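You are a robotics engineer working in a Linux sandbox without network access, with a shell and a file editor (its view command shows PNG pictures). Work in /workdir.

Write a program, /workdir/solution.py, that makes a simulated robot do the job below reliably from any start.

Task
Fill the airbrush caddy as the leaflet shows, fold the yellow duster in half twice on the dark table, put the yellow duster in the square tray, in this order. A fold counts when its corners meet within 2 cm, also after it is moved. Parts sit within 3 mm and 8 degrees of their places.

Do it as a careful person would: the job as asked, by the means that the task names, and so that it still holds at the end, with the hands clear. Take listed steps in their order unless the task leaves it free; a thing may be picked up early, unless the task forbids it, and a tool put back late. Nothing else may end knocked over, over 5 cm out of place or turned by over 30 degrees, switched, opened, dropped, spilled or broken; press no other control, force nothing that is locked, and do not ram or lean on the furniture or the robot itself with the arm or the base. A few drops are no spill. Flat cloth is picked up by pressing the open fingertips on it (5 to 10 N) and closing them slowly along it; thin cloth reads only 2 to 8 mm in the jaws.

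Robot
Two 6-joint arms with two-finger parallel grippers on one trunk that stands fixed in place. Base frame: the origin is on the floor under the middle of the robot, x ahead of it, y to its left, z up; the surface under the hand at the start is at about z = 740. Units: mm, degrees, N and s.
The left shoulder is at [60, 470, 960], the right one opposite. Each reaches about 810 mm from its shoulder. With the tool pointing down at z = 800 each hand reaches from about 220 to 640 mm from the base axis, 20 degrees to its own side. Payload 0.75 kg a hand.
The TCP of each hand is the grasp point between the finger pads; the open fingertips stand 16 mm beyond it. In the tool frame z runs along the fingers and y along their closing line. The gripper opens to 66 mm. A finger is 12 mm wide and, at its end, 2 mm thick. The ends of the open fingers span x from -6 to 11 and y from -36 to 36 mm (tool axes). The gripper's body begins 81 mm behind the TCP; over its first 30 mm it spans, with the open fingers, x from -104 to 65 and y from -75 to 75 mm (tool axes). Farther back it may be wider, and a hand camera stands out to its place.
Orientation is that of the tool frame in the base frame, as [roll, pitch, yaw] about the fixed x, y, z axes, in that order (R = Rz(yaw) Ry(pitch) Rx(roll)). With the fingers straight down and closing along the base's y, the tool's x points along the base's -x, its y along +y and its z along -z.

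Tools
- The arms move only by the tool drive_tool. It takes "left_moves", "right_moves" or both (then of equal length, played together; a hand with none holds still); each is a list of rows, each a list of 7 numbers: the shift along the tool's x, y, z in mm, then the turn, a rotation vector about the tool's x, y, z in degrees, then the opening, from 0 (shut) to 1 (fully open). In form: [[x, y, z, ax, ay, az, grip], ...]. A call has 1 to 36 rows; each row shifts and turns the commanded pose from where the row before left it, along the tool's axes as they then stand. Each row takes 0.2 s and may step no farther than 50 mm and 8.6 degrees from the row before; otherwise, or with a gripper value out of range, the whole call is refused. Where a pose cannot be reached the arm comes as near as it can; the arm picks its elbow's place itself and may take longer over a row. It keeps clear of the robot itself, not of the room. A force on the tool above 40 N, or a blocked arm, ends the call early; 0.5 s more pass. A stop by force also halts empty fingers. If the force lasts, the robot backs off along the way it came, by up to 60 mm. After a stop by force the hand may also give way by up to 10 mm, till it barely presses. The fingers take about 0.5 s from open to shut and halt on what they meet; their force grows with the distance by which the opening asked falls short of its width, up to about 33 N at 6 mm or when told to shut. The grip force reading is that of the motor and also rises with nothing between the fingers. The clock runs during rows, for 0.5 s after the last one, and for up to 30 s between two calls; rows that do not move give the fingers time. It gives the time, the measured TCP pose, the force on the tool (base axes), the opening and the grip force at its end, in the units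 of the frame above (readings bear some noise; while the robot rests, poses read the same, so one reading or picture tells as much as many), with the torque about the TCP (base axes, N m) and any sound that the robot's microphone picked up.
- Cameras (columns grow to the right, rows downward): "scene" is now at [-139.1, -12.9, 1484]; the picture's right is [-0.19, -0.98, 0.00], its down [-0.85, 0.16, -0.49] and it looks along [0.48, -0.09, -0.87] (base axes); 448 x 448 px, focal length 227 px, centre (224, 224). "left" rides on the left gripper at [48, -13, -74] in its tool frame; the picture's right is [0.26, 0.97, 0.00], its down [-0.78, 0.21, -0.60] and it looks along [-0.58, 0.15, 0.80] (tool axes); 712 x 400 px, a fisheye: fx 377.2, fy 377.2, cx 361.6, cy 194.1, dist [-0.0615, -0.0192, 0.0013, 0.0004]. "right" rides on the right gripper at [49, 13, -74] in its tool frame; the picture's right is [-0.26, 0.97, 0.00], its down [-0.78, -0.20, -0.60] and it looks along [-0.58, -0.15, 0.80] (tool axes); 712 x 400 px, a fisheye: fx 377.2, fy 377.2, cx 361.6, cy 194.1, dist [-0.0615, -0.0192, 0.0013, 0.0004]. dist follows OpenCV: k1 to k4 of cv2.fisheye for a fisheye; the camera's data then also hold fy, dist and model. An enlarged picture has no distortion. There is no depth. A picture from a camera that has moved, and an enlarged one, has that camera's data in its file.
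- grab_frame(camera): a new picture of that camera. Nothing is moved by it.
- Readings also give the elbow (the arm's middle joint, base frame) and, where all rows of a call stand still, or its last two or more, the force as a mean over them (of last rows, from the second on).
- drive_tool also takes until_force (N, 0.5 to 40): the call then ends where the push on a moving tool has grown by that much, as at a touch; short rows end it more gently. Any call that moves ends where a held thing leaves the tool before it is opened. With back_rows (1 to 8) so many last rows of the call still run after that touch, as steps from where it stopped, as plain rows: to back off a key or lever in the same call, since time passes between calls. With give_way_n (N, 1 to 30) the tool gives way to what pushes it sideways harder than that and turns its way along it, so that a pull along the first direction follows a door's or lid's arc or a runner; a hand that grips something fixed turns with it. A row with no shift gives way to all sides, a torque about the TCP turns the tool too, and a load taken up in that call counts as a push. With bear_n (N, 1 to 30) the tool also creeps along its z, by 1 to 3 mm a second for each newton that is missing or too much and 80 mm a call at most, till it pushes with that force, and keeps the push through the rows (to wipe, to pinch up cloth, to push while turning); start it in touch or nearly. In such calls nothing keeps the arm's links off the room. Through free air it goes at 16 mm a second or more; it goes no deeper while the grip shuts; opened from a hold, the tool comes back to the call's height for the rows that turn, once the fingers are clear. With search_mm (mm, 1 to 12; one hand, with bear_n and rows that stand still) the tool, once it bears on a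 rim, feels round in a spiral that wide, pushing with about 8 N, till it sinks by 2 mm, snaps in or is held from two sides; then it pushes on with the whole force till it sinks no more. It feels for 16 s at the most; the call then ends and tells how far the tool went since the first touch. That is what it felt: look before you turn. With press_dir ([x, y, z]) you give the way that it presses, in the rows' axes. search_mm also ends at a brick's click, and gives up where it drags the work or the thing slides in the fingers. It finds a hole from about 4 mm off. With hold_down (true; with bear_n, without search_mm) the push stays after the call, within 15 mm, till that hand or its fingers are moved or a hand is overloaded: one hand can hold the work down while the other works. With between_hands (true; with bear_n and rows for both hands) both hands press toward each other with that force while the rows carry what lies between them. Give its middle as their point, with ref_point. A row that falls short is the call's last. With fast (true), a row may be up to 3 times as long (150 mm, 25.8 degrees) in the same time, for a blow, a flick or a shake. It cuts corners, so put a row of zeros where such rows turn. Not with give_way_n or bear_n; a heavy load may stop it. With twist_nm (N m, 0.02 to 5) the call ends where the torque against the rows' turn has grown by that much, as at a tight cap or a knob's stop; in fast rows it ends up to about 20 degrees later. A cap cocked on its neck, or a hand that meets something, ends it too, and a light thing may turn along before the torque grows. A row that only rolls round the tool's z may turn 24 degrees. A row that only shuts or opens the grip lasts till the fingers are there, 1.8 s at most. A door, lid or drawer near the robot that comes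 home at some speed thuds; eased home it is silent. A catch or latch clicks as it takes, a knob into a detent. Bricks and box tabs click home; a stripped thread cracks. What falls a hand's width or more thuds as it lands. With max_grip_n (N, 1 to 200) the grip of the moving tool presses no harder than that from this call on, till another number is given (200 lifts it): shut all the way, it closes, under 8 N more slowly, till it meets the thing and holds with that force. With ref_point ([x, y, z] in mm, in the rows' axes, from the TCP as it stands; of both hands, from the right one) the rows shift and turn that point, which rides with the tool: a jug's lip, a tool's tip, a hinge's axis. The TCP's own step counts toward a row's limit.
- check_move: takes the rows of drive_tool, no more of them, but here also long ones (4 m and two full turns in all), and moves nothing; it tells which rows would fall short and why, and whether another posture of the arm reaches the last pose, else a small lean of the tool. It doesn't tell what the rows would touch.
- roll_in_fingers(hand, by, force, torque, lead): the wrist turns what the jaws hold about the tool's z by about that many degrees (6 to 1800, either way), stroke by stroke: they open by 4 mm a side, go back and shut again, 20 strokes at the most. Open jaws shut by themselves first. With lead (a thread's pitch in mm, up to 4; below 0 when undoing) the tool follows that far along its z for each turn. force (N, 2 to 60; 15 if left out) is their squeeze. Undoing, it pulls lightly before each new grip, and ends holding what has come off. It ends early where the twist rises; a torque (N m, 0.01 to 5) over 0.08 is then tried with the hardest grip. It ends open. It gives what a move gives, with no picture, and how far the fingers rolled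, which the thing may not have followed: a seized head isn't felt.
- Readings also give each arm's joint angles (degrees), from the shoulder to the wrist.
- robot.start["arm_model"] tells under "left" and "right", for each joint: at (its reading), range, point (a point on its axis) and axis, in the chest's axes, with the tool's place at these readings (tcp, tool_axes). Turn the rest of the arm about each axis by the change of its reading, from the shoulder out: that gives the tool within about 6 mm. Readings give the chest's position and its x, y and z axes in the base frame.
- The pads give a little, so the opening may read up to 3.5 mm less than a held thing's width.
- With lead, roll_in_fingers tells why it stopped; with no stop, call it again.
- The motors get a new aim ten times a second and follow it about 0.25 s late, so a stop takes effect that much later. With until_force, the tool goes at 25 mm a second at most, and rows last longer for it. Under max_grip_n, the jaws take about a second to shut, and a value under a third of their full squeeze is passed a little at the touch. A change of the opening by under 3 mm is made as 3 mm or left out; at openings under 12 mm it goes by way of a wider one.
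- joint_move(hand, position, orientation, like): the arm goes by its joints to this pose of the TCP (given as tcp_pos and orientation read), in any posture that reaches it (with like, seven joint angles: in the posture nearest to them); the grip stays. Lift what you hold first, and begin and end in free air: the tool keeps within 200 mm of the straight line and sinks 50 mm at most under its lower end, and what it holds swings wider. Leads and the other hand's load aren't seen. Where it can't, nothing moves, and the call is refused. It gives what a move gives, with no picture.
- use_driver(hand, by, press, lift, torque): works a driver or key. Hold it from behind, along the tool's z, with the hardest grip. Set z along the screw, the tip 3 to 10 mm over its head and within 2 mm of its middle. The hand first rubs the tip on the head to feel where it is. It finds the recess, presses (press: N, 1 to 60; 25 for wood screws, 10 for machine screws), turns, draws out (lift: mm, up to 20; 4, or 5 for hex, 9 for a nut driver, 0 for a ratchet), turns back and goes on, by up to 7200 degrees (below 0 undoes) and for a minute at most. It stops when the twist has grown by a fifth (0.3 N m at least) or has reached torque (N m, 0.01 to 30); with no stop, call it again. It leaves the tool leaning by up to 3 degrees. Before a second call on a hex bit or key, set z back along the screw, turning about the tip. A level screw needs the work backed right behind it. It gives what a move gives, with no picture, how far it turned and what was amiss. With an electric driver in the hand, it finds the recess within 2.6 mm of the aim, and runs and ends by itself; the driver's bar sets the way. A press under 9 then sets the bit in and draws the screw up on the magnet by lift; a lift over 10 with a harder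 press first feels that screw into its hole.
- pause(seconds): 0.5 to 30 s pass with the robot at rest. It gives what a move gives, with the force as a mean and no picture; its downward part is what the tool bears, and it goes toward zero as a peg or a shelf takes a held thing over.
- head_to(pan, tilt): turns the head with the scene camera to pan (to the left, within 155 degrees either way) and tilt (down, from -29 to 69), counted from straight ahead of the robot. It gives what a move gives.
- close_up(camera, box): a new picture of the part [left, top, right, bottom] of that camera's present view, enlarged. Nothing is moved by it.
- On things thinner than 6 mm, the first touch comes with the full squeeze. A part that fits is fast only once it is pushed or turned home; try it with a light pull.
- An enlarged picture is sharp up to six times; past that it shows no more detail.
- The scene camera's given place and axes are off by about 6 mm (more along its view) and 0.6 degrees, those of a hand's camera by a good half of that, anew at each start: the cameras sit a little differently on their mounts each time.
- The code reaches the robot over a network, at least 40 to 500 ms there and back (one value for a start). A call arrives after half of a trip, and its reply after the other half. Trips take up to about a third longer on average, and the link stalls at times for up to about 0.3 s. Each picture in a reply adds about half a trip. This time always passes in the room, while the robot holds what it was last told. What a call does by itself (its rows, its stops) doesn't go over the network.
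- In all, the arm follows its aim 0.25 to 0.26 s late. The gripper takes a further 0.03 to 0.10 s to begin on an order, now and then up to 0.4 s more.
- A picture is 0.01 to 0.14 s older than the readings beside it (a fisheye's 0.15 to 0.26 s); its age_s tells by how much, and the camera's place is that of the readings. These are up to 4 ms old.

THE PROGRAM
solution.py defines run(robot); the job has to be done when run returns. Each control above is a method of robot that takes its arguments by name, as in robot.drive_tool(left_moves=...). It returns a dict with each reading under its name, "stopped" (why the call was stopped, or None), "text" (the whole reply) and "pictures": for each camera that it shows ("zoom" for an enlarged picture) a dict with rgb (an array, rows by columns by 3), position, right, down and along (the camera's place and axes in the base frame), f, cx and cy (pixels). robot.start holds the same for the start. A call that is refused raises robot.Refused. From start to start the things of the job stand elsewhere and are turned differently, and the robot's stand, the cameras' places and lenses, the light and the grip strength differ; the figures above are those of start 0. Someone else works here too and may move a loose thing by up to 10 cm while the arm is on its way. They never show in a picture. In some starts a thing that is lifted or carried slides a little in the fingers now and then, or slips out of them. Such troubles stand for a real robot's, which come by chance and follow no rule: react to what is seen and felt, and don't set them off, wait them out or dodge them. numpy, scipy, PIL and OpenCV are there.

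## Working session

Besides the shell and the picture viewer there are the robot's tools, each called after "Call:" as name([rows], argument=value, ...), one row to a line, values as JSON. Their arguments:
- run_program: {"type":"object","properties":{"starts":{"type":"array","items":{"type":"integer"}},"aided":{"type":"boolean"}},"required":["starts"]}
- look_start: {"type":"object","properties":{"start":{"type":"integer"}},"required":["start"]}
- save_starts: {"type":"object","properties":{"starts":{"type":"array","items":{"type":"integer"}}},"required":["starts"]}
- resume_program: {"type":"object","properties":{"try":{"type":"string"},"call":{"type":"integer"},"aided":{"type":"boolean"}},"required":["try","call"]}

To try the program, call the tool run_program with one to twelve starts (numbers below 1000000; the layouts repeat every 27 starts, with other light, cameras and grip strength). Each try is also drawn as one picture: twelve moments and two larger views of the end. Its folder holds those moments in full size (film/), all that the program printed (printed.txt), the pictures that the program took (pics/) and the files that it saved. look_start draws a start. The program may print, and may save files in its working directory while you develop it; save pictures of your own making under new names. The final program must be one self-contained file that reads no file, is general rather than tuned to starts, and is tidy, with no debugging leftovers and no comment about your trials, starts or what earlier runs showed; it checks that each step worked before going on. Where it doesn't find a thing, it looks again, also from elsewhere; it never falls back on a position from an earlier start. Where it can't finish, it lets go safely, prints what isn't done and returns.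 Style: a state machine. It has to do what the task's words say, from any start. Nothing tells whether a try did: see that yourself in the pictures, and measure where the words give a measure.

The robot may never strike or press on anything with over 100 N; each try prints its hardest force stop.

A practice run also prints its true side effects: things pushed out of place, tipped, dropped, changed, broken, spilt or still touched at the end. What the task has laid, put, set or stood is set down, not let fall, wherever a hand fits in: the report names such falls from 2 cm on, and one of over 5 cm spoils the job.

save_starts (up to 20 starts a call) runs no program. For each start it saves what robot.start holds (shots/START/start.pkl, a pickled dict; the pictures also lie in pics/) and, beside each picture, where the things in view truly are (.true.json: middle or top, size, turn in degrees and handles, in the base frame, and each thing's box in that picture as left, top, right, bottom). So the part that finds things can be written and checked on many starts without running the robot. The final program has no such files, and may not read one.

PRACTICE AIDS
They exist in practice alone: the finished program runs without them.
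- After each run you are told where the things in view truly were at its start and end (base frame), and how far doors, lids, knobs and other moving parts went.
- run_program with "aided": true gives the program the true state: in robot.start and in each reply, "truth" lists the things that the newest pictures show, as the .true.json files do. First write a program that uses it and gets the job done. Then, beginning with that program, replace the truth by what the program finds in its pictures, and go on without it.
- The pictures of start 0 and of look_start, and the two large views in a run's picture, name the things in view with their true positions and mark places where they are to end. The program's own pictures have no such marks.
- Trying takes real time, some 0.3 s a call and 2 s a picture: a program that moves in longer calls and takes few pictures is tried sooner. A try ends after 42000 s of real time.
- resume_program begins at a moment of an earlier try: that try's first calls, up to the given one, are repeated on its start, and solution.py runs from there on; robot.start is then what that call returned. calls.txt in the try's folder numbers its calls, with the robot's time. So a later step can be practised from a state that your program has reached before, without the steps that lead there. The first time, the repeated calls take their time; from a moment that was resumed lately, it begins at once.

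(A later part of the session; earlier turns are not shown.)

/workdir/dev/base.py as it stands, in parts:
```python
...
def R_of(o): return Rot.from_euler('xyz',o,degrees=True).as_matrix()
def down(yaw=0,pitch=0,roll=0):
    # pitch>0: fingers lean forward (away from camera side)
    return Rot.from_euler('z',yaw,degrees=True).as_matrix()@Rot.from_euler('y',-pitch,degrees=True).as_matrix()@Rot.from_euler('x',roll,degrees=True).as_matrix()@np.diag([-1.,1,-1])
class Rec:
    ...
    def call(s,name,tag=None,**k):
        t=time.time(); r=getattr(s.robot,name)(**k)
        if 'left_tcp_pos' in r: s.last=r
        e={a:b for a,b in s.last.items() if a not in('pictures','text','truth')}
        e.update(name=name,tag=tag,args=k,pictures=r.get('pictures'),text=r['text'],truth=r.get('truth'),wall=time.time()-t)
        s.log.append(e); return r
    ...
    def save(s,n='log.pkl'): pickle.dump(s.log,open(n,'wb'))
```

View /workdir/dev/a.png

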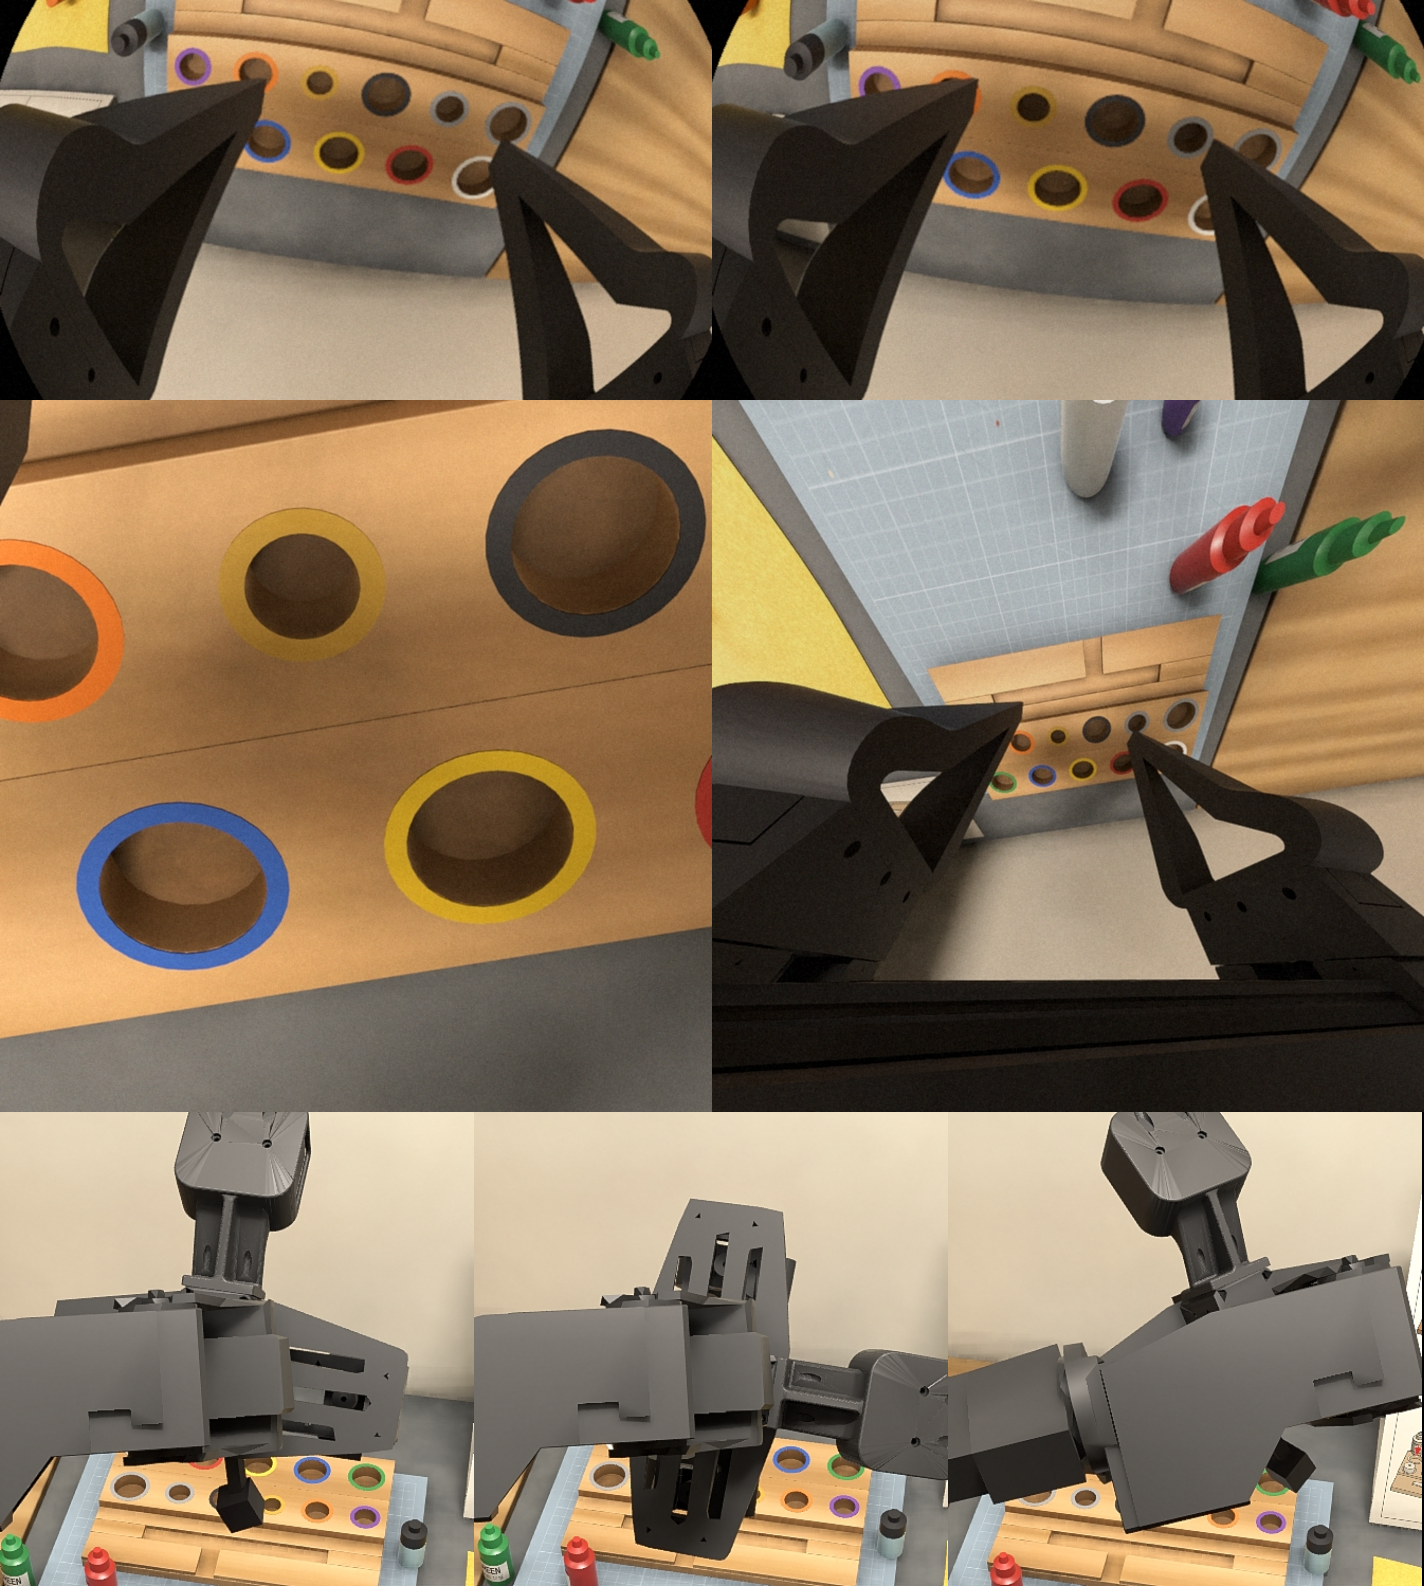

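```bash
cd /workdir; cat > dev/e2.py <<'E'
def run(robot):
    c=Rec(robot)
    for h,s in(('left',1),('right',-1)):
        c.call('joint_move',hand=h,position=[330,s*540,1050],orientation=[180,0,180])
    c.call('head_to',pan=12,tilt=51)
    v=c.call('grab_frame',camera='scene')['pictures']['scene']
    w=int(round(448*v['f']/1200))
    for j in range(2):
        for i in range(3):
            x=224-3*w//2+i*w; y=224-w+j*w
            c.call('close_up',camera='scene',box=[x,y,x+w,y+w])
    c.save()
E
cat dev/base.py dev/e2.py > solution.py
```

```text
(no output)
```

Call:
run_program(starts=[6,8,17,22], aided=true)

```text
start 6: the program ran to its end; ended at 7 s after 10 calls; force stops 0; side effects: none; picture: runs/005_start6/film.png
truly, at the start (base frame, mm): airbrush middle [293.0, 366.0, 761.0], turned 73.0 degrees; red paint bottle middle [468.0, 473.0, 752.0], turned -178.0 degrees; yellow paint bottle middle [521.0, 456.0, 771.0], turned 176.0 degrees; blue paint bottle middle [302.0, 251.0, 781.0], turned -114.0 degrees; green paint bottle middle [545.0, 77.0, 773.0], turned 147.0 degrees; cleaner bottle middle [433.0, 314.0, 784.0], turned -84.0 degrees; large colour cup middle [316.0, 142.0, 765.0], turned 34.0 degrees; small colour cup middle [380.0, 417.0, 763.0], turned 47.0 degrees; moisture trap middle [420.0, 482.0, 750.0], turned -2.0 degrees; brass hose coupler middle [350.0, 211.0, 765.0], turned -103.0 degrees; nozzle pot middle [394.0, 57.0, 755.0], turned -60.0 degrees; needle oil bottle middle [421.0, -42.0, 762.0], turned 143.0 degrees; yellow duster middle [422.0, -23.0, 741.0], its own corners [[555.0, -160.0, 741.0], [559.0, 101.0, 741.0], [296.0, 108.0, 741.0], [292.0, -153.0, 741.0]], 100% lying open; dark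 table top [499.0, 0.0, 740.0], turned -90.0 degrees; square tray top [421.0, -295.0, 744.0], turned 90.0 degrees; airbrush project board middle [461.0, 290.0, 745.0], turned -90.0 degrees
truly, at the end (base frame, mm): airbrush middle [293.0, 366.0, 761.0], turned 73.0 degrees; red paint bottle middle [468.0, 473.0, 752.0], turned -178.0 degrees; yellow paint bottle middle [521.0, 456.0, 771.0], turned 176.0 degrees; blue paint bottle middle [302.0, 251.0, 781.0], turned -114.0 degrees; green paint bottle middle [545.0, 77.0, 773.0], turned 147.0 degrees; cleaner bottle middle [433.0, 314.0, 784.0], turned -84.0 degrees; large colour cup middle [316.0, 142.0, 765.0], turned 34.0 degrees; small colour cup middle [380.0, 417.0, 763.0], turned 47.0 degrees; moisture trap middle [420.0, 482.0, 750.0], turned -2.0 degrees; brass hose coupler middle [350.0, 211.0, 765.0], turned -103.0 degrees; nozzle pot middle [394.0, 57.0, 755.0], turned -60.0 degrees; needle oil bottle middle [421.0, -42.0, 762.0], turned 143.0 degrees; yellow duster middle [422.0, -23.0, 741.0], its own corners [[555.0, -160.0, 741.0], [559.0, 101.0, 741.0], [296.0, 108.0, 741.0], [292.0, -153.0, 741.0]], 100% lying open; dark table top [499.0, 0.0, 740.0], turned -90.0 degrees; square tray top [421.0, -295.0, 744.0], turned 90.0 degrees; square tray middle [421.0, -295.0, 751.0], turned -90.0 degrees

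start 8: the program ran to its end; ended at 7 s after 10 calls; force stops 0; side effects: none; picture: runs/005_start8/film.png
truly, at the start (base frame, mm): airbrush middle [375.0, 286.0, 749.0], turned -106.0 degrees; red paint bottle middle [473.0, 459.0, 781.0], turned 117.0 degrees; yellow paint bottle middle [490.0, 392.0, 781.0], turned 104.0 degrees; blue paint bottle middle [367.0, 432.0, 771.0], turned -125.0 degrees; green paint bottle middle [496.0, 218.0, 781.0], turned 61.0 degrees; cleaner bottle middle [451.0, 127.0, 775.0], turned -111.0 degrees; large colour cup middle [609.0, 507.0, 759.0], turned 78.0 degrees; small colour cup middle [548.0, 417.0, 763.0], turned -55.0 degrees; moisture trap middle [571.0, 115.0, 763.0], turned 170.0 degrees; brass hose coupler middle [413.0, 400.0, 765.0], turned 34.0 degrees; needle oil bottle middle [395.0, 485.0, 771.0], turned -95.0 degrees; yellow duster middle [522.0, 26.0, 741.0], its own corners [[655.0, -110.0, 741.0], [659.0, 150.0, 741.0], [396.0, 157.0, 741.0], [392.0, -103.0, 741.0]], 100% lying open; dark table top [600.0, 50.0, 740.0], turned -90.0 degrees; square tray top [521.0, -245.0, 744.0], turned 90.0 degrees; airbrush project board middle [561.0, 340.0, 745.0], turned -90.0 degrees; square tray middle [521.0, -245.0, 751.0], turned -90.0 degrees
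truly, at the end (base frame, mm): airbrush middle [375.0, 286.0, 749.0], turned -106.0 degrees; red paint bottle middle [473.0, 459.0, 781.0], turned 117.0 degrees; yellow paint bottle middle [490.0, 392.0, 781.0], turned 104.0 degrees; blue paint bottle middle [367.0, 432.0, 771.0], turned -125.0 degrees; green paint bottle middle [496.0, 218.0, 781.0], turned 61.0 degrees; cleaner bottle middle [451.0, 127.0, 775.0], turned -111.0 degrees; large colour cup middle [609.0, 507.0, 759.0], turned 78.0 degrees; small colour cup middle [548.0, 417.0, 763.0], turned -55.0 degrees; moisture trap middle [571.0, 115.0, 763.0], turned 170.0 degrees; brass hose coupler middle [413.0, 400.0, 765.0], turned 34.0 degrees; nozzle pot middle [562.0, 164.0, 755.0], turned 131.0 degrees; needle oil bottle middle [395.0, 485.0, 771.0], turned -95.0 degrees; yellow duster middle [522.0, 26.0, 741.0], its own corners [[655.0, -110.0, 741.0], [659.0, 150.0, 741.0], [396.0, 157.0, 741.0], [392.0, -103.0, 741.0]], 100% lying open; dark table top [600.0, 50.0, 740.0], turned -90.0 degrees; square tray top [521.0, -245.0, 744.0], turned 90.0 degrees; airbrush project board middle [561.0, 340.0, 745.0], turned -90.0 degrees

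start 17: the program ran to its end; ended at 7 s after 10 calls; force stops 0; side effects: none; picture: runs/005_start17/film.png
truly, at the start (base frame, mm): airbrush middle [377.0, 500.0, 751.0], turned 88.0 degrees; red paint bottle middle [363.0, 310.0, 771.0], turned 41.0 degrees; yellow paint bottle middle [483.0, 418.0, 781.0], turned 145.0 degrees; blue paint bottle middle [531.0, 90.0, 772.0], turned 71.0 degrees; green paint bottle middle [651.0, 121.0, 772.0], turned -70.0 degrees; cleaner bottle middle [421.0, 300.0, 784.0], turned -131.0 degrees; large colour cup middle [426.0, 446.0, 765.0], turned -82.0 degrees; small colour cup middle [627.0, 520.0, 748.0], turned -178.0 degrees; moisture trap middle [484.0, 222.0, 772.0], turned -13.0 degrees; brass hose coupler middle [376.0, 167.0, 747.0], turned -2.0 degrees; nozzle pot middle [516.0, 466.0, 764.0], turned 82.0 degrees; needle oil bottle middle [361.0, 363.0, 761.0], turned -62.0 degrees; yellow duster middle [522.0, 27.0, 741.0], its own corners [[655.0, -110.0, 741.0], [659.0, 151.0, 741.0], [396.0, 158.0, 741.0], [392.0, -103.0, 741.0]], 100% lying open; dark table top [599.0, 50.0, 740.0], turned -90.0 degrees; square tray top [521.0, -245.0, 744.0], turned 90.0 degrees; airbrush project board middle [561.0, 340.0, 745.0], turned -90.0 degrees
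truly, at the end (base frame, mm): airbrush middle [377.0, 500.0, 751.0], turned 88.0 degrees; red paint bottle middle [363.0, 310.0, 771.0], turned 41.0 degrees; yellow paint bottle middle [483.0, 418.0, 781.0], turned 145.0 degrees; blue paint bottle middle [531.0, 90.0, 772.0], turned 71.0 degrees; green paint bottle middle [651.0, 121.0, 772.0], turned -70.0 degrees; cleaner bottle middle [421.0, 300.0, 784.0], turned -131.0 degrees; large colour cup middle [426.0, 446.0, 765.0], turned -82.0 degrees; small colour cup middle [627.0, 520.0, 748.0], turned -178.0 degrees; moisture trap middle [484.0, 222.0, 772.0], turned -13.0 degrees; brass hose coupler middle [376.0, 167.0, 747.0], turned -2.0 degrees; nozzle pot middle [516.0, 466.0, 764.0], turned 82.0 degrees; needle oil bottle middle [361.0, 363.0, 761.0], turned -62.0 degrees; yellow duster middle [522.0, 27.0, 741.0], its own corners [[655.0, -110.0, 741.0], [659.0, 151.0, 741.0], [396.0, 158.0, 741.0], [392.0, -103.0, 741.0]], 100% lying open; dark table top [599.0, 50.0, 740.0], turned -90.0 degrees; square tray top [521.0, -245.0, 744.0], turned 90.0 degrees; airbrush project board middle [561.0, 340.0, 745.0], turned -90.0 degrees

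start 22: the program ran to its end; ended at 6 s after 10 calls; force stops 0; side effects: none; picture: runs/005_start22/film.png
truly, at the start (base frame, mm): airbrush middle [317.0, 180.0, 756.0], turned -90.0 degrees; red paint bottle middle [295.0, 63.0, 781.0], turned 160.0 degrees; yellow paint bottle middle [440.0, -61.0, 772.0], turned 140.0 degrees; blue paint bottle middle [388.0, -41.0, 772.0], turned -177.0 degrees; green paint bottle middle [330.0, 291.0, 781.0], turned -174.0 degrees; cleaner bottle middle [431.0, 378.0, 755.0], turned -5.0 degrees; large colour cup middle [514.0, -34.0, 756.0], turned 119.0 degrees; small colour cup middle [425.0, 220.0, 763.0], turned 179.0 degrees; moisture trap middle [341.0, 5.0, 751.0], turned -177.0 degrees; brass hose coupler middle [437.0, 62.0, 765.0], turned -109.0 degrees; nozzle pot middle [268.0, 328.0, 749.0], turned -111.0 degrees; needle oil bottle middle [392.0, 297.0, 771.0], turned -15.0 degrees; yellow duster middle [422.0, -124.0, 741.0], its own corners [[555.0, -260.0, 741.0], [559.0, 0.0, 741.0], [297.0, 7.0, 741.0], [292.0, -253.0, 741.0]], 100% lying open; dark table top [500.0, -100.0, 740.0], turned -90.0 degrees; square tray top [421.0, -395.0, 744.0], turned 90.0 degrees; airbrush project board middle [461.0, 190.0, 745.0], turned -90.0 degrees
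truly, at the end (base frame, mm): airbrush middle [317.0, 180.0, 756.0], turned -90.0 degrees; red paint bottle middle [295.0, 63.0, 781.0], turned 160.0 degrees; yellow paint bottle middle [440.0, -61.0, 772.0], turned 140.0 degrees; blue paint bottle middle [388.0, -41.0, 772.0], turned -177.0 degrees; green paint bottle middle [330.0, 291.0, 781.0], turned -174.0 degrees; cleaner bottle middle [431.0, 378.0, 755.0], turned -5.0 degrees; large colour cup middle [514.0, -34.0, 756.0], turned 119.0 degrees; small colour cup middle [425.0, 220.0, 763.0], turned 179.0 degrees; moisture trap middle [341.0, 5.0, 751.0], turned -177.0 degrees; brass hose coupler middle [437.0, 62.0, 765.0], turned -109.0 degrees; nozzle pot middle [268.0, 328.0, 749.0], turned -111.0 degrees; needle oil bottle middle [392.0, 297.0, 771.0], turned -15.0 degrees; yellow duster middle [422.0, -124.0, 741.0], its own corners [[555.0, -260.0, 741.0], [559.0, 0.0, 741.0], [297.0, 7.0, 741.0], [292.0, -253.0, 741.0]], 100% lying open; dark table top [500.0, -100.0, 740.0], turned -90.0 degrees; square tray top [421.0, -395.0, 744.0], turned 90.0 degrees; square tray middle [421.0, -395.0, 751.0], turned -90.0 degrees
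```

```bash
cd /workdir; ls -l --time-style=full-iso runs/*/log.pkl runs/*/solution.py
```

```text
-rw-r--r-- 1 agent agent      917 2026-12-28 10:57:36.252736182 +0000 runs/003_start0/solution.py
-rw-r--r-- 1 agent agent 14047144 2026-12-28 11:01:45.647190004 +0000 runs/004_start0/log.pkl
-rw-r--r-- 1 agent agent     3520 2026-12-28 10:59:56.354111830 +0000 runs/004_start0/solution.py
-rw-r--r-- 1 agent agent  4250534 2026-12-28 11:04:42.731197473 +0000 runs/005_start17/log.pkl
-rw-r--r-- 1 agent agent     2547 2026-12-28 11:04:21.258098834 +0000 runs/005_start17/solution.py
-rw-r--r-- 1 agent agent  4250440 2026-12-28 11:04:44.551197550 +0000 runs/005_start22/log.pkl
-rw-r--r-- 1 agent agent     2547 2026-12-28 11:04:24.420277306 +0000 runs/005_start22/solution.py
-rw-r--r-- 1 agent agent  4250441 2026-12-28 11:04:47.467883171 +0000 runs/005_start6/log.pkl
-rw-r--r-- 1 agent agent     2547 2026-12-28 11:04:22.077655660 +0000 runs/005_start6/solution.py
-rw-r--r-- 1 agent agent  4249415 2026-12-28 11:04:46.096568950 +0000 runs/005_start8/log.pkl
-rw-r--r-- 1 agent agent     2547 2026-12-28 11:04:22.368428368 +0000 runs/005_start8/solution.py
```

```bash
cd /workdir; cat > dev/mos.py <<'E'
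import pickle,numpy as np,cv2,sys
def mosaic(path):
    L=pickle.load(open(path,'rb'))
    Z=[e['pictures']['zoom'] for e in L if e['name']=='close_up'][:6]
    im=np.vstack([np.hstack([z['rgb'] for z in Z[:3]]),np.hstack([z['rgb'] for z in Z[3:]])])
    p=dict(Z[0]); p['rgb']=im
    th={}
    for e in L:
        t=e.get('truth') or []
        for x in (t['things'] if isinstance(t,dict) else t): th[x['name']]=x
    return p,th,Z
if __name__=='__main__':
    out=[]
    for a in sys.argv[1:]:
        p,th,Z=mosaic(a); print([(z['f'],z['cx'],z['cy']) for z in Z],len(th))
        out.append(p['rgb'][100:800,:,::-1])
    cv2.imwrite('dev/a.png',np.vstack(out))
E
python3 dev/mos.py runs/005_start6/log.pkl runs/005_start22/log.pkl
```

```text
[(1196.1, 672.0, 448.0), (1196.1, 224.0, 448.0), (1196.1, -224.0, 448.0), (1196.1, 672.0, 0.0), (1196.1, 224.0, 0.0), (1196.1, -224.0, 0.0)] 16
[(1201.0, 672.0, 448.0), (1201.0, 224.0, 448.0), (1201.0, -224.0, 448.0), (1201.0, 672.0, 0.0), (1201.0, 224.0, 0.0), (1201.0, -224.0, 0.0)] 16
```

View /workdir/dev/a.png

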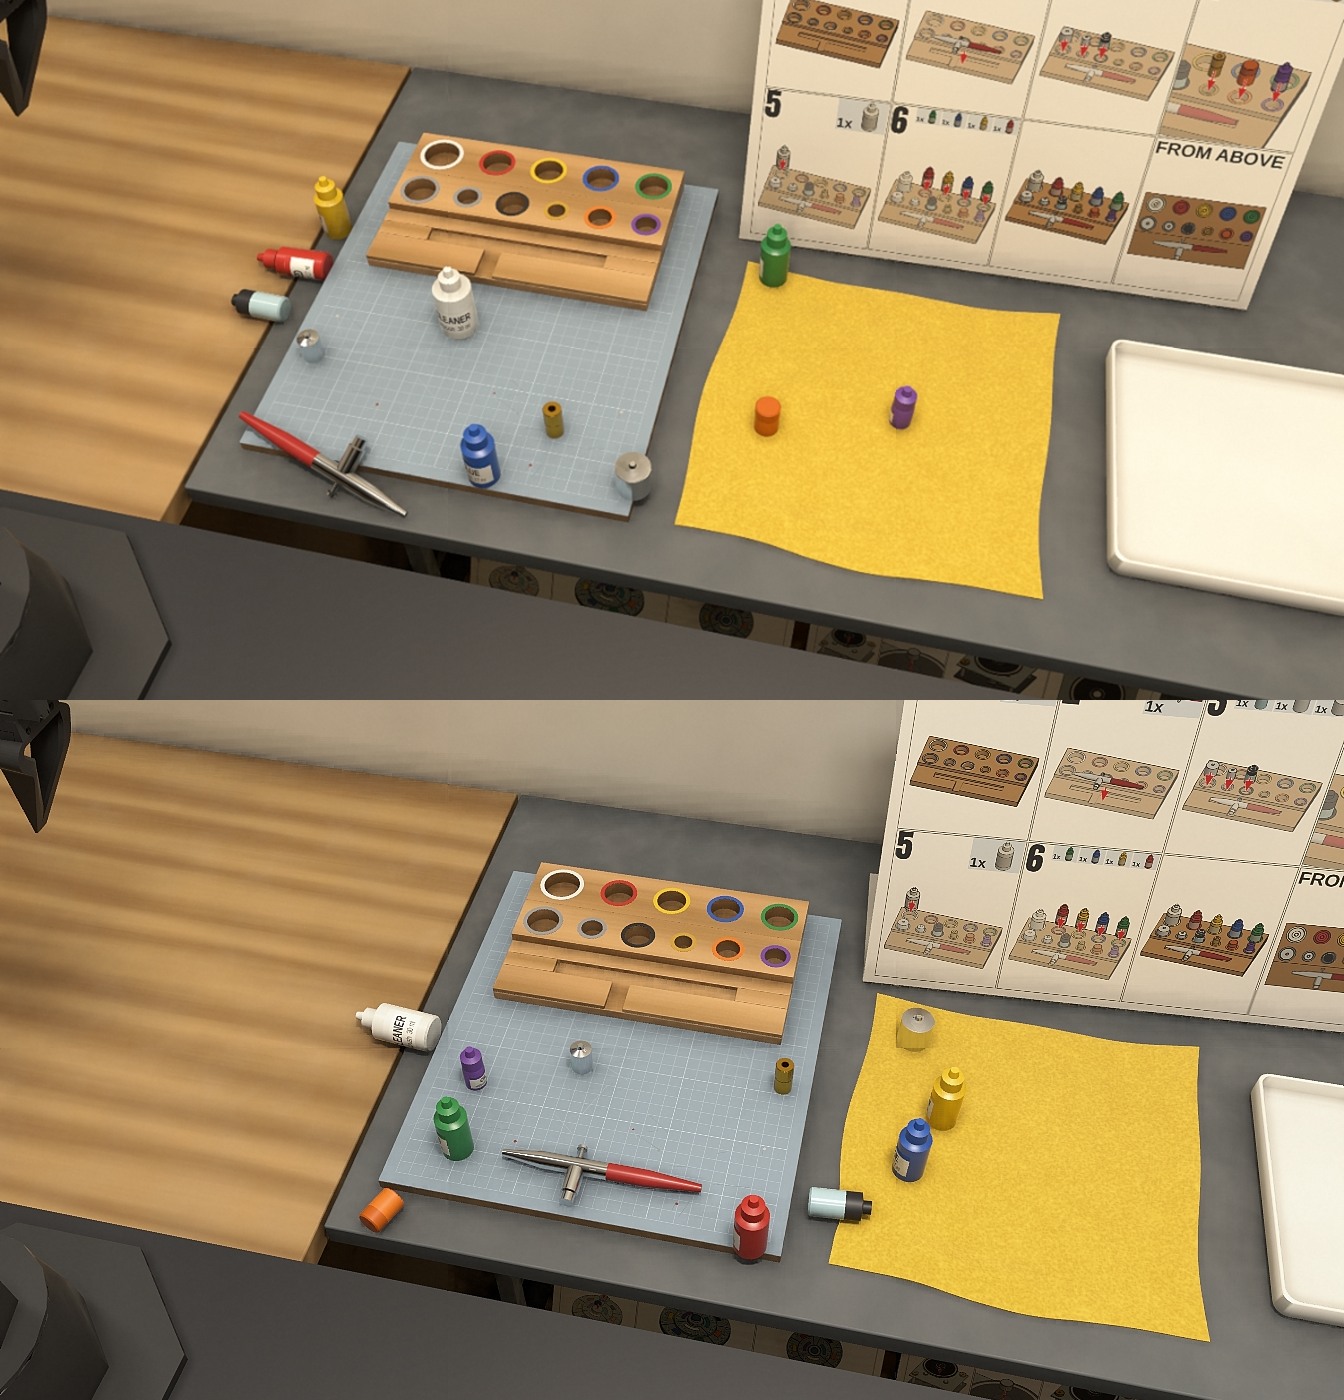

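```bash
cd /workdir; cat > dev/kin.py <<'E'
import numpy as np
from scipy.spatial.transform import Rotation as Rot
def rx(a): c,s=np.cos(a),np.sin(a); return np.array([[1,0,0],[0,c,-s],[0,s,c]])
def ry(a): c,s=np.cos(a),np.sin(a); return np.array([[c,0,s],[0,1,0],[-s,0,c]])
def rz(a): c,s=np.cos(a),np.sin(a); return np.array([[c,-s,0],[s,c,0],[0,0,1]])
UP=np.array([60.,0,300]); FORE=300.; HAND=199.7
def fk(h,q):
    s=1 if h=='left' else -1
    q=np.radians(q); S=np.array([60,470.*s,960])
    R=rz(-s*q[0])@ry(q[1]); E=S+R@UP
    R=R@ry(q[2]); W=E+R[:,2]*FORE
    R=R@rz(-s*q[3])@ry(q[4])@rz(-s*q[5])
    return W+R[:,2]*HAND,R
def ik(h,p,R):
    s=1 if h=='left' else -1
    d=p-R[:,2]*HAND-np.array([60,470.*s,960])
    az=np.arctan2(d[1],d[0]); r=np.hypot(d[0],d[1]); L=np.linalg.norm(d); U=np.linalg.norm(UP); o=np.arctan2(60,300)
    c=(L*L-U*U-FORE**2)/(2*U*FORE)
    if abs(c)>1: return None
    e=np.arccos(c); q2=np.arctan2(r,d[2])-np.arctan2(FORE*np.sin(e),U+FORE*c)-o; q3=e+o
    M=(rz(az)@ry(q2+q3)).T@R
    a=np.arctan2(M[1,2],M[0,2]); b=np.arccos(np.clip(M[2,2],-1,1)); g=np.arctan2(M[2,1],-M[2,0])
    return np.degrees([-s*az,q2,q3,-s*a,b,-s*g])
E
python3 - <<'E'
import pickle,sys;sys.path.insert(0,'dev')
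from kin import *; from base import R_of
L=pickle.load(open('runs/004_start0/log.pkl','rb'))
for e in L[::3]:
  for h in ['left','right'][:1+(e is L[0])]:
    q=np.delete(e[h+'_joint angles'],2); p,R=fk(h,q)
    print(h,np.round(p-e[h+'_tcp_pos'],1),np.round(Rot.from_matrix(R.T@R_of(e[h+'_orientation'])).as_rotvec(degrees=True),2),np.round(ik(h,np.array(e[h+'_tcp_pos']),R_of(e[h+'_orientation']))-q,2))
E
```

```text
left [-0.1 -0.6  0.3] [-0.12  0.04 -0.1 ] [-0.03 -0.01  0.08 -0.04  0.05  0.06]
right [ 0.4 -0.   0.4] [ 0.03 -0.1   0.1 ] [ 0.02 -0.13  0.2  -0.03 -0.16  0.13]
left [ 0.2  0.1 -0.9] [ 0.09 -0.1  -0.09] [ 0.01 -0.21  0.22  0.02 -0.15  0.1 ]
left [-0.  -0.2 -0.5] [ 0.02 -0.06  0.  ] [-0.01 -0.11  0.13 -0.02 -0.07 -0.01]
left [ 0.3 -0.4  0.3] [-0.03  0.05  0.01] [-0.01 -0.04  0.14  0.01 -0.04 -0.02]
left [ 0.3 -0.3 -0.5] [ 0.   0.  -0.1] [-0.01 -0.15  0.18  0.01 -0.03  0.09]
left [ 0.4  0.1 -0.3] [-0.04 -0.    0.02] [ 0.05 -0.08  0.1  -0.03  0.    0.03]
left [ 0.3 -0.   0.2] [-0.06 -0.01 -0.02] [ 0.03 -0.03  0.08 -0.03 -0.01  0.05]
left [ 0.1 -0.3  0.1] [-0.02  0.04 -0.06] [-0.01 -0.34  0.7  -0.02 -0.33  0.03]
left [ 0.1 -0.3  0.1] [-0.02  0.04 -0.06] [-0.01 -0.34  0.7  -0.02 -0.33  0.03]
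left [ 0.3 -0.3 -0.2] [ 0.01 -0.11 -0.  ] [ 0.06 -0.1   0.14 -0.13 -0.02  0.1 ]
left [ 0.1 -0.7  0.5] [0.01 0.02 0.06] [-0.02 -0.12  0.24 -0.01 -0.07  0.01]
left [ 0.  -0.1  0.3] [-0.06 -0.05 -0.01] [ 0.    0.02  0.04 -0.02  0.02  0.04]
```

```bash
cd /workdir; sed -i 's/UP=np.array(\[60.,0,300\]); FORE=300.; HAND=199.7/UP=np.array([59.55,0,300]); FORE=300.; HAND=199.74/; s/o=np.arctan2(60,300)/o=np.arctan2(59.55,300)/' dev/kin.py
cat >> dev/base.py <<'E'
def eul(R): return [float(x) for x in Rot.from_matrix(R).as_euler('xyz',degrees=True)]
class Rec2(Rec):
    def __init__(s,robot):
        super().__init__(robot); s.cmd={}
    def jm(s,h,p,R):
        s.call('joint_move',hand=h,position=[float(x) for x in p],orientation=eul(R)); s.cmd[h]=(np.array(p,float),R); s.log[-1]['cmd']=dict(s.cmd)
    def pose(s,h): return s.cmd[h]
    def go(s,h,p,R,*a,**k):
        r=super().go(h,p,R,*a,**k); s.cmd[h]=(np.array(p,float),R); s.log[-1]['cmd']=dict(s.cmd); return r
    def survey(c):
        for h,s in(('left',1),('right',-1)): c.jm(h,[330,s*540,1050],down())
        c.call('head_to',pan=12,tilt=51)
        v=c.call('grab_frame',camera='scene')['pictures']['scene']
        w=int(round(448*v['f']/1200))
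        for j in range(2):
            for i in range(3):
                x=224-3*w//2+i*w; y=224-w+j*w
                c.call('close_up',camera='scene',box=[x,y,x+w,y+w])
        th={}
        for e in c.log:
            t=e.get('truth') or []
            for x in (t['things'] if isinstance(t,dict) else t): th[x['name']]=x
        c.view=v
        return th
    def hzoom(c,h,P,half,tag=None):
        cam=c.robot.start['pictures'][h]; R0=R_of(c.robot.start[h+'_orientation']); p0=np.array(c.robot.start[h+'_tcp_pos'])
        M=R0.T@np.array([cam['right'],cam['down'],cam['along']]).T; t=R0.T@(cam['position']-p0)
        p,R=Rec.pose(c,h); d=M.T@(R.T@(np.array(P)-p)-t)
        th=np.arctan2(np.hypot(d[0],d[1]),d[2]); thd=th*(1+np.polyval([*cam['dist'][::-1],0],th*th))
        uv=np.array([cam['cx'],cam['cy']])+cam['f']*thd*d[:2]/np.hypot(d[0],d[1])
        u=np.clip(uv[0],half,712-half); v=np.clip(uv[1],half,400-half)
        return c.call('close_up',tag=tag,camera=h,box=[int(u-half),int(v-half),int(u+half),int(v+half)])
E
cat > dev/e3.py <<'E'
def ok(h,p,R):
    q=ik(h,np.array(p,float),R)
    return q is not None and q[1]<66 and q[2]>20 and 15<q[4]<120 and abs(q[5])<165 and abs(q[3])<100
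def run(robot):
    c=Rec2(robot); th=c.survey(); rng=np.random.default_rng(int(robot.start['left_tcp_pos'][0]*10))
    b=np.array(th['airbrush project board']['centre']); cad=b+[115,0,26]
    h='left'
    n=0
    while n<14:
        yaw=rng.uniform(-75,35); R=down(yaw,rng.uniform(-10,45),rng.uniform(-10,10))
        cam=R@np.array([-0.35,0.1,0.93]); p=cad+[0,rng.uniform(-50,50),0]-cam*rng.uniform(110,190)
        if p[2]<880 or not ok(h,p,R): continue
        if n==0: c.go(h,p+[0,0,60],R,step=40,astep=8)
        n+=1
        c.go(h,p,R,step=40,astep=8,hold=1); c.hzoom(h,cad,170,tag='pnp')
        for k in range(3):
            p=p+rng.normal(size=3)*[2,4,8][k]; R=Rot.from_rotvec(rng.normal(size=3)*k,degrees=True).as_matrix()@R
            if not ok(h,p,R): break
            c.go(h,p,R,hold=1)
            if k==2: c.hzoom(h,cad,170,tag='pnp')
    c.call('pause',seconds=2)
    for n,t in th.items():
        if 'tilt' not in t or 'board' in n or 'tray' in n or 'caddy' in n: continue
        P=np.array(t['centre'],float)
        for pitch,yaw in[(10,0),(10,-40),(10,40),(25,-50),(0,0),(40,-55)]:
            R=down(yaw,pitch); p=P-R@np.array([-0.35,0.1,0.93])*150
            p[2]=max(p[2],870)
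            if ok(h,p,R):
                c.go(h,p,R,step=40,astep=8,hold=1); c.hzoom(h,P,160 if n=='airbrush' else 70,tag=n); break
    c.save()
E
cat dev/base.py dev/kin.py dev/e3.py > solution.py
```

```text
(no output)
```

Call:
run_program(starts=[12,18,13], aided=true)

```text
start 12: the program crashed; ended at 7 s after 10 calls; force stops 0; side effects: none; picture: runs/006_start12/film.png
truly, at the start (base frame, mm): airbrush middle [317.0, 280.0, 756.0], turned -90.0 degrees; red paint bottle middle [391.0, 379.0, 781.0], turned 141.0 degrees; yellow paint bottle middle [347.0, 387.0, 781.0], turned -83.0 degrees; blue paint bottle middle [443.0, 371.0, 781.0], turned -36.0 degrees; green paint bottle middle [380.0, 314.0, 781.0], turned -179.0 degrees; cleaner bottle middle [317.0, 162.0, 784.0], turned -107.0 degrees; large colour cup middle [392.0, 258.0, 765.0], turned 36.0 degrees; small colour cup middle [474.0, 15.0, 754.0], turned -45.0 degrees; moisture trap middle [485.0, 67.0, 763.0], turned 167.0 degrees; brass hose coupler middle [261.0, 223.0, 755.0], turned -148.0 degrees; nozzle pot middle [349.0, 429.0, 764.0], turned -155.0 degrees; needle oil bottle middle [527.0, 453.0, 761.0], turned -162.0 degrees; yellow duster middle [422.0, -24.0, 741.0], its own corners [[555.0, -160.0, 741.0], [559.0, 100.0, 741.0], [296.0, 107.0, 741.0], [292.0, -153.0, 741.0]], 100% lying open; dark table top [500.0, 0.0, 740.0], turned -90.0 degrees; square tray top [421.0, -295.0, 744.0], turned 90.0 degrees; airbrush project board middle [461.0, 290.0, 745.0], turned -90.0 degrees
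truly, at the end (base frame, mm): airbrush middle [317.0, 280.0, 756.0], turned -90.0 degrees; red paint bottle middle [391.0, 379.0, 781.0], turned 141.0 degrees; yellow paint bottle middle [347.0, 387.0, 781.0], turned -83.0 degrees; blue paint bottle middle [443.0, 371.0, 781.0], turned -36.0 degrees; green paint bottle middle [380.0, 314.0, 781.0], turned -179.0 degrees; cleaner bottle middle [317.0, 162.0, 784.0], turned -107.0 degrees; large colour cup middle [392.0, 258.0, 765.0], turned 36.0 degrees; small colour cup middle [474.0, 15.0, 754.0], turned -45.0 degrees; moisture trap middle [485.0, 67.0, 763.0], turned 167.0 degrees; brass hose coupler middle [261.0, 223.0, 755.0], turned -148.0 degrees; nozzle pot middle [349.0, 429.0, 764.0], turned -155.0 degrees; needle oil bottle middle [527.0, 453.0, 761.0], turned -162.0 degrees; yellow duster middle [422.0, -24.0, 741.0], its own corners [[555.0, -160.0, 741.0], [559.0, 100.0, 741.0], [296.0, 107.0, 741.0], [292.0, -153.0, 741.0]], 100% lying open; dark table top [500.0, 0.0, 740.0], turned -90.0 degrees; square tray top [421.0, -295.0, 744.0], turned 90.0 degrees; square tray middle [421.0, -295.0, 751.0], turned -90.0 degrees
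Traceback (most recent call last):
  File "solution.py", line 95, in run
    b=np.array(th['airbrush project board']['centre']); cad=b+[115,0,26]
               ~~^^^^^^^^^^^^^^^^^^^^^^^^^^
KeyError: 'airbrush project board'

start 18: the program ran to its end; ended at 176 s after 120 calls; force stops 0; side effects: none; picture: runs/006_start18/film.png
truly, at the start (base frame, mm): airbrush middle [317.0, 330.0, 756.0], turned -90.0 degrees; red paint bottle middle [480.0, 44.0, 772.0], turned -36.0 degrees; yellow paint bottle middle [273.0, 446.0, 771.0], turned -77.0 degrees; blue paint bottle middle [278.0, 490.0, 771.0], turned 6.0 degrees; green paint bottle middle [381.0, 398.0, 781.0], turned -90.0 degrees; cleaner bottle middle [395.0, 286.0, 784.0], turned 175.0 degrees; large colour cup middle [421.0, 218.0, 765.0], turned -87.0 degrees; small colour cup middle [494.0, 193.0, 763.0], turned -126.0 degrees; moisture trap middle [450.0, 417.0, 772.0], turned -36.0 degrees; brass hose coupler middle [301.0, 208.0, 765.0], turned 42.0 degrees; nozzle pot middle [524.0, 137.0, 756.0], turned -26.0 degrees; needle oil bottle middle [323.0, 489.0, 771.0], turned -45.0 degrees; yellow duster middle [422.0, 27.0, 741.0], its own corners [[555.0, -110.0, 741.0], [559.0, 151.0, 741.0], [296.0, 158.0, 741.0], [292.0, -103.0, 741.0]], 100% lying open; dark table top [499.0, 50.0, 740.0], turned -90.0 degrees; square tray top [421.0, -245.0, 744.0], turned 90.0 degrees; airbrush project board middle [461.0, 340.0, 745.0], turned -90.0 degrees
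truly, at the end (base frame, mm): airbrush middle [317.0, 330.0, 756.0], turned -90.0 degrees; red paint bottle middle [480.0, 44.0, 772.0], turned -36.0 degrees; yellow paint bottle middle [273.0, 446.0, 771.0], turned -77.0 degrees; blue paint bottle middle [278.0, 490.0, 771.0], turned 6.0 degrees; green paint bottle middle [381.0, 398.0, 781.0], turned -90.0 degrees; cleaner bottle middle [395.0, 286.0, 784.0], turned 175.0 degrees; large colour cup middle [421.0, 218.0, 765.0], turned -87.0 degrees; small colour cup middle [494.0, 193.0, 763.0], turned -126.0 degrees; moisture trap middle [450.0, 417.0, 772.0], turned -36.0 degrees; brass hose coupler middle [301.0, 208.0, 765.0], turned 42.0 degrees; nozzle pot middle [524.0, 137.0, 756.0], turned -26.0 degrees; needle oil bottle middle [323.0, 489.0, 771.0], turned -45.0 degrees; yellow duster middle [422.0, 27.0, 741.0], its own corners [[555.0, -110.0, 741.0], [559.0, 151.0, 741.0], [296.0, 158.0, 741.0], [292.0, -103.0, 741.0]], 100% lying open; dark table top [499.0, 50.0, 740.0], turned -90.0 degrees; square tray top [421.0, -245.0, 744.0], turned 90.0 degrees; airbrush project board middle [461.0, 340.0, 745.0], turned -90.0 degrees

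start 13: the program crashed; ended at 11 s after 10 calls; force stops 0; side effects: none; picture: runs/006_start13/film.png
truly, at the start (base frame, mm): airbrush middle [367.0, 280.0, 756.0], turned -90.0 degrees; red paint bottle middle [480.0, 54.0, 772.0], turned -177.0 degrees; yellow paint bottle middle [333.0, 455.0, 771.0], turned 161.0 degrees; blue paint bottle middle [552.0, 41.0, 772.0], turned -167.0 degrees; green paint bottle middle [431.0, 348.0, 781.0], turned -90.0 degrees; cleaner bottle middle [431.0, 290.0, 784.0], turned -90.0 degrees; large colour cup middle [487.0, 279.0, 765.0], turned 79.0 degrees; small colour cup middle [402.0, 78.0, 755.0], turned -168.0 degrees; moisture trap middle [451.0, 457.0, 762.0], turned -52.0 degrees; brass hose coupler middle [430.0, 220.0, 765.0], turned 148.0 degrees; nozzle pot middle [629.0, 105.0, 754.0], turned 44.0 degrees; needle oil bottle middle [484.0, 216.0, 771.0], turned 166.0 degrees; yellow duster middle [472.0, -24.0, 741.0], its own corners [[605.0, -160.0, 741.0], [609.0, 100.0, 741.0], [346.0, 107.0, 741.0], [342.0, -153.0, 741.0]], 100% lying open; dark table top [550.0, 0.0, 740.0], turned -90.0 degrees; square tray top [471.0, -295.0, 744.0], turned 90.0 degrees; airbrush project board middle [511.0, 290.0, 745.0], turned -90.0 degrees
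truly, at the end (base frame, mm): airbrush middle [367.0, 280.0, 756.0], turned -90.0 degrees; red paint bottle middle [480.0, 54.0, 772.0], turned -177.0 degrees; yellow paint bottle middle [333.0, 455.0, 771.0], turned 161.0 degrees; blue paint bottle middle [552.0, 41.0, 772.0], turned -167.0 degrees; green paint bottle middle [431.0, 348.0, 781.0], turned -90.0 degrees; cleaner bottle middle [431.0, 290.0, 784.0], turned -90.0 degrees; large colour cup middle [487.0, 279.0, 765.0], turned 79.0 degrees; small colour cup middle [402.0, 78.0, 755.0], turned -168.0 degrees; moisture trap middle [451.0, 457.0, 762.0], turned -52.0 degrees; brass hose coupler middle [430.0, 220.0, 765.0], turned 148.0 degrees; nozzle pot middle [629.0, 105.0, 754.0], turned 44.0 degrees; needle oil bottle middle [484.0, 216.0, 771.0], turned 166.0 degrees; yellow duster middle [472.0, -24.0, 741.0], its own corners [[605.0, -160.0, 741.0], [609.0, 100.0, 741.0], [346.0, 107.0, 741.0], [342.0, -153.0, 741.0]], 100% lying open; dark table top [550.0, 0.0, 740.0], turned -90.0 degrees; square tray top [471.0, -295.0, 744.0], turned 90.0 degrees; square tray middle [471.0, -295.0, 751.0], turned -90.0 degrees
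Traceback (most recent call last):
  File "solution.py", line 95, in run
    b=np.array(th['airbrush project board']['centre']); cad=b+[115,0,26]
               ~~^^^^^^^^^^^^^^^^^^^^^^^^^^
KeyError: 'airbrush project board'
```

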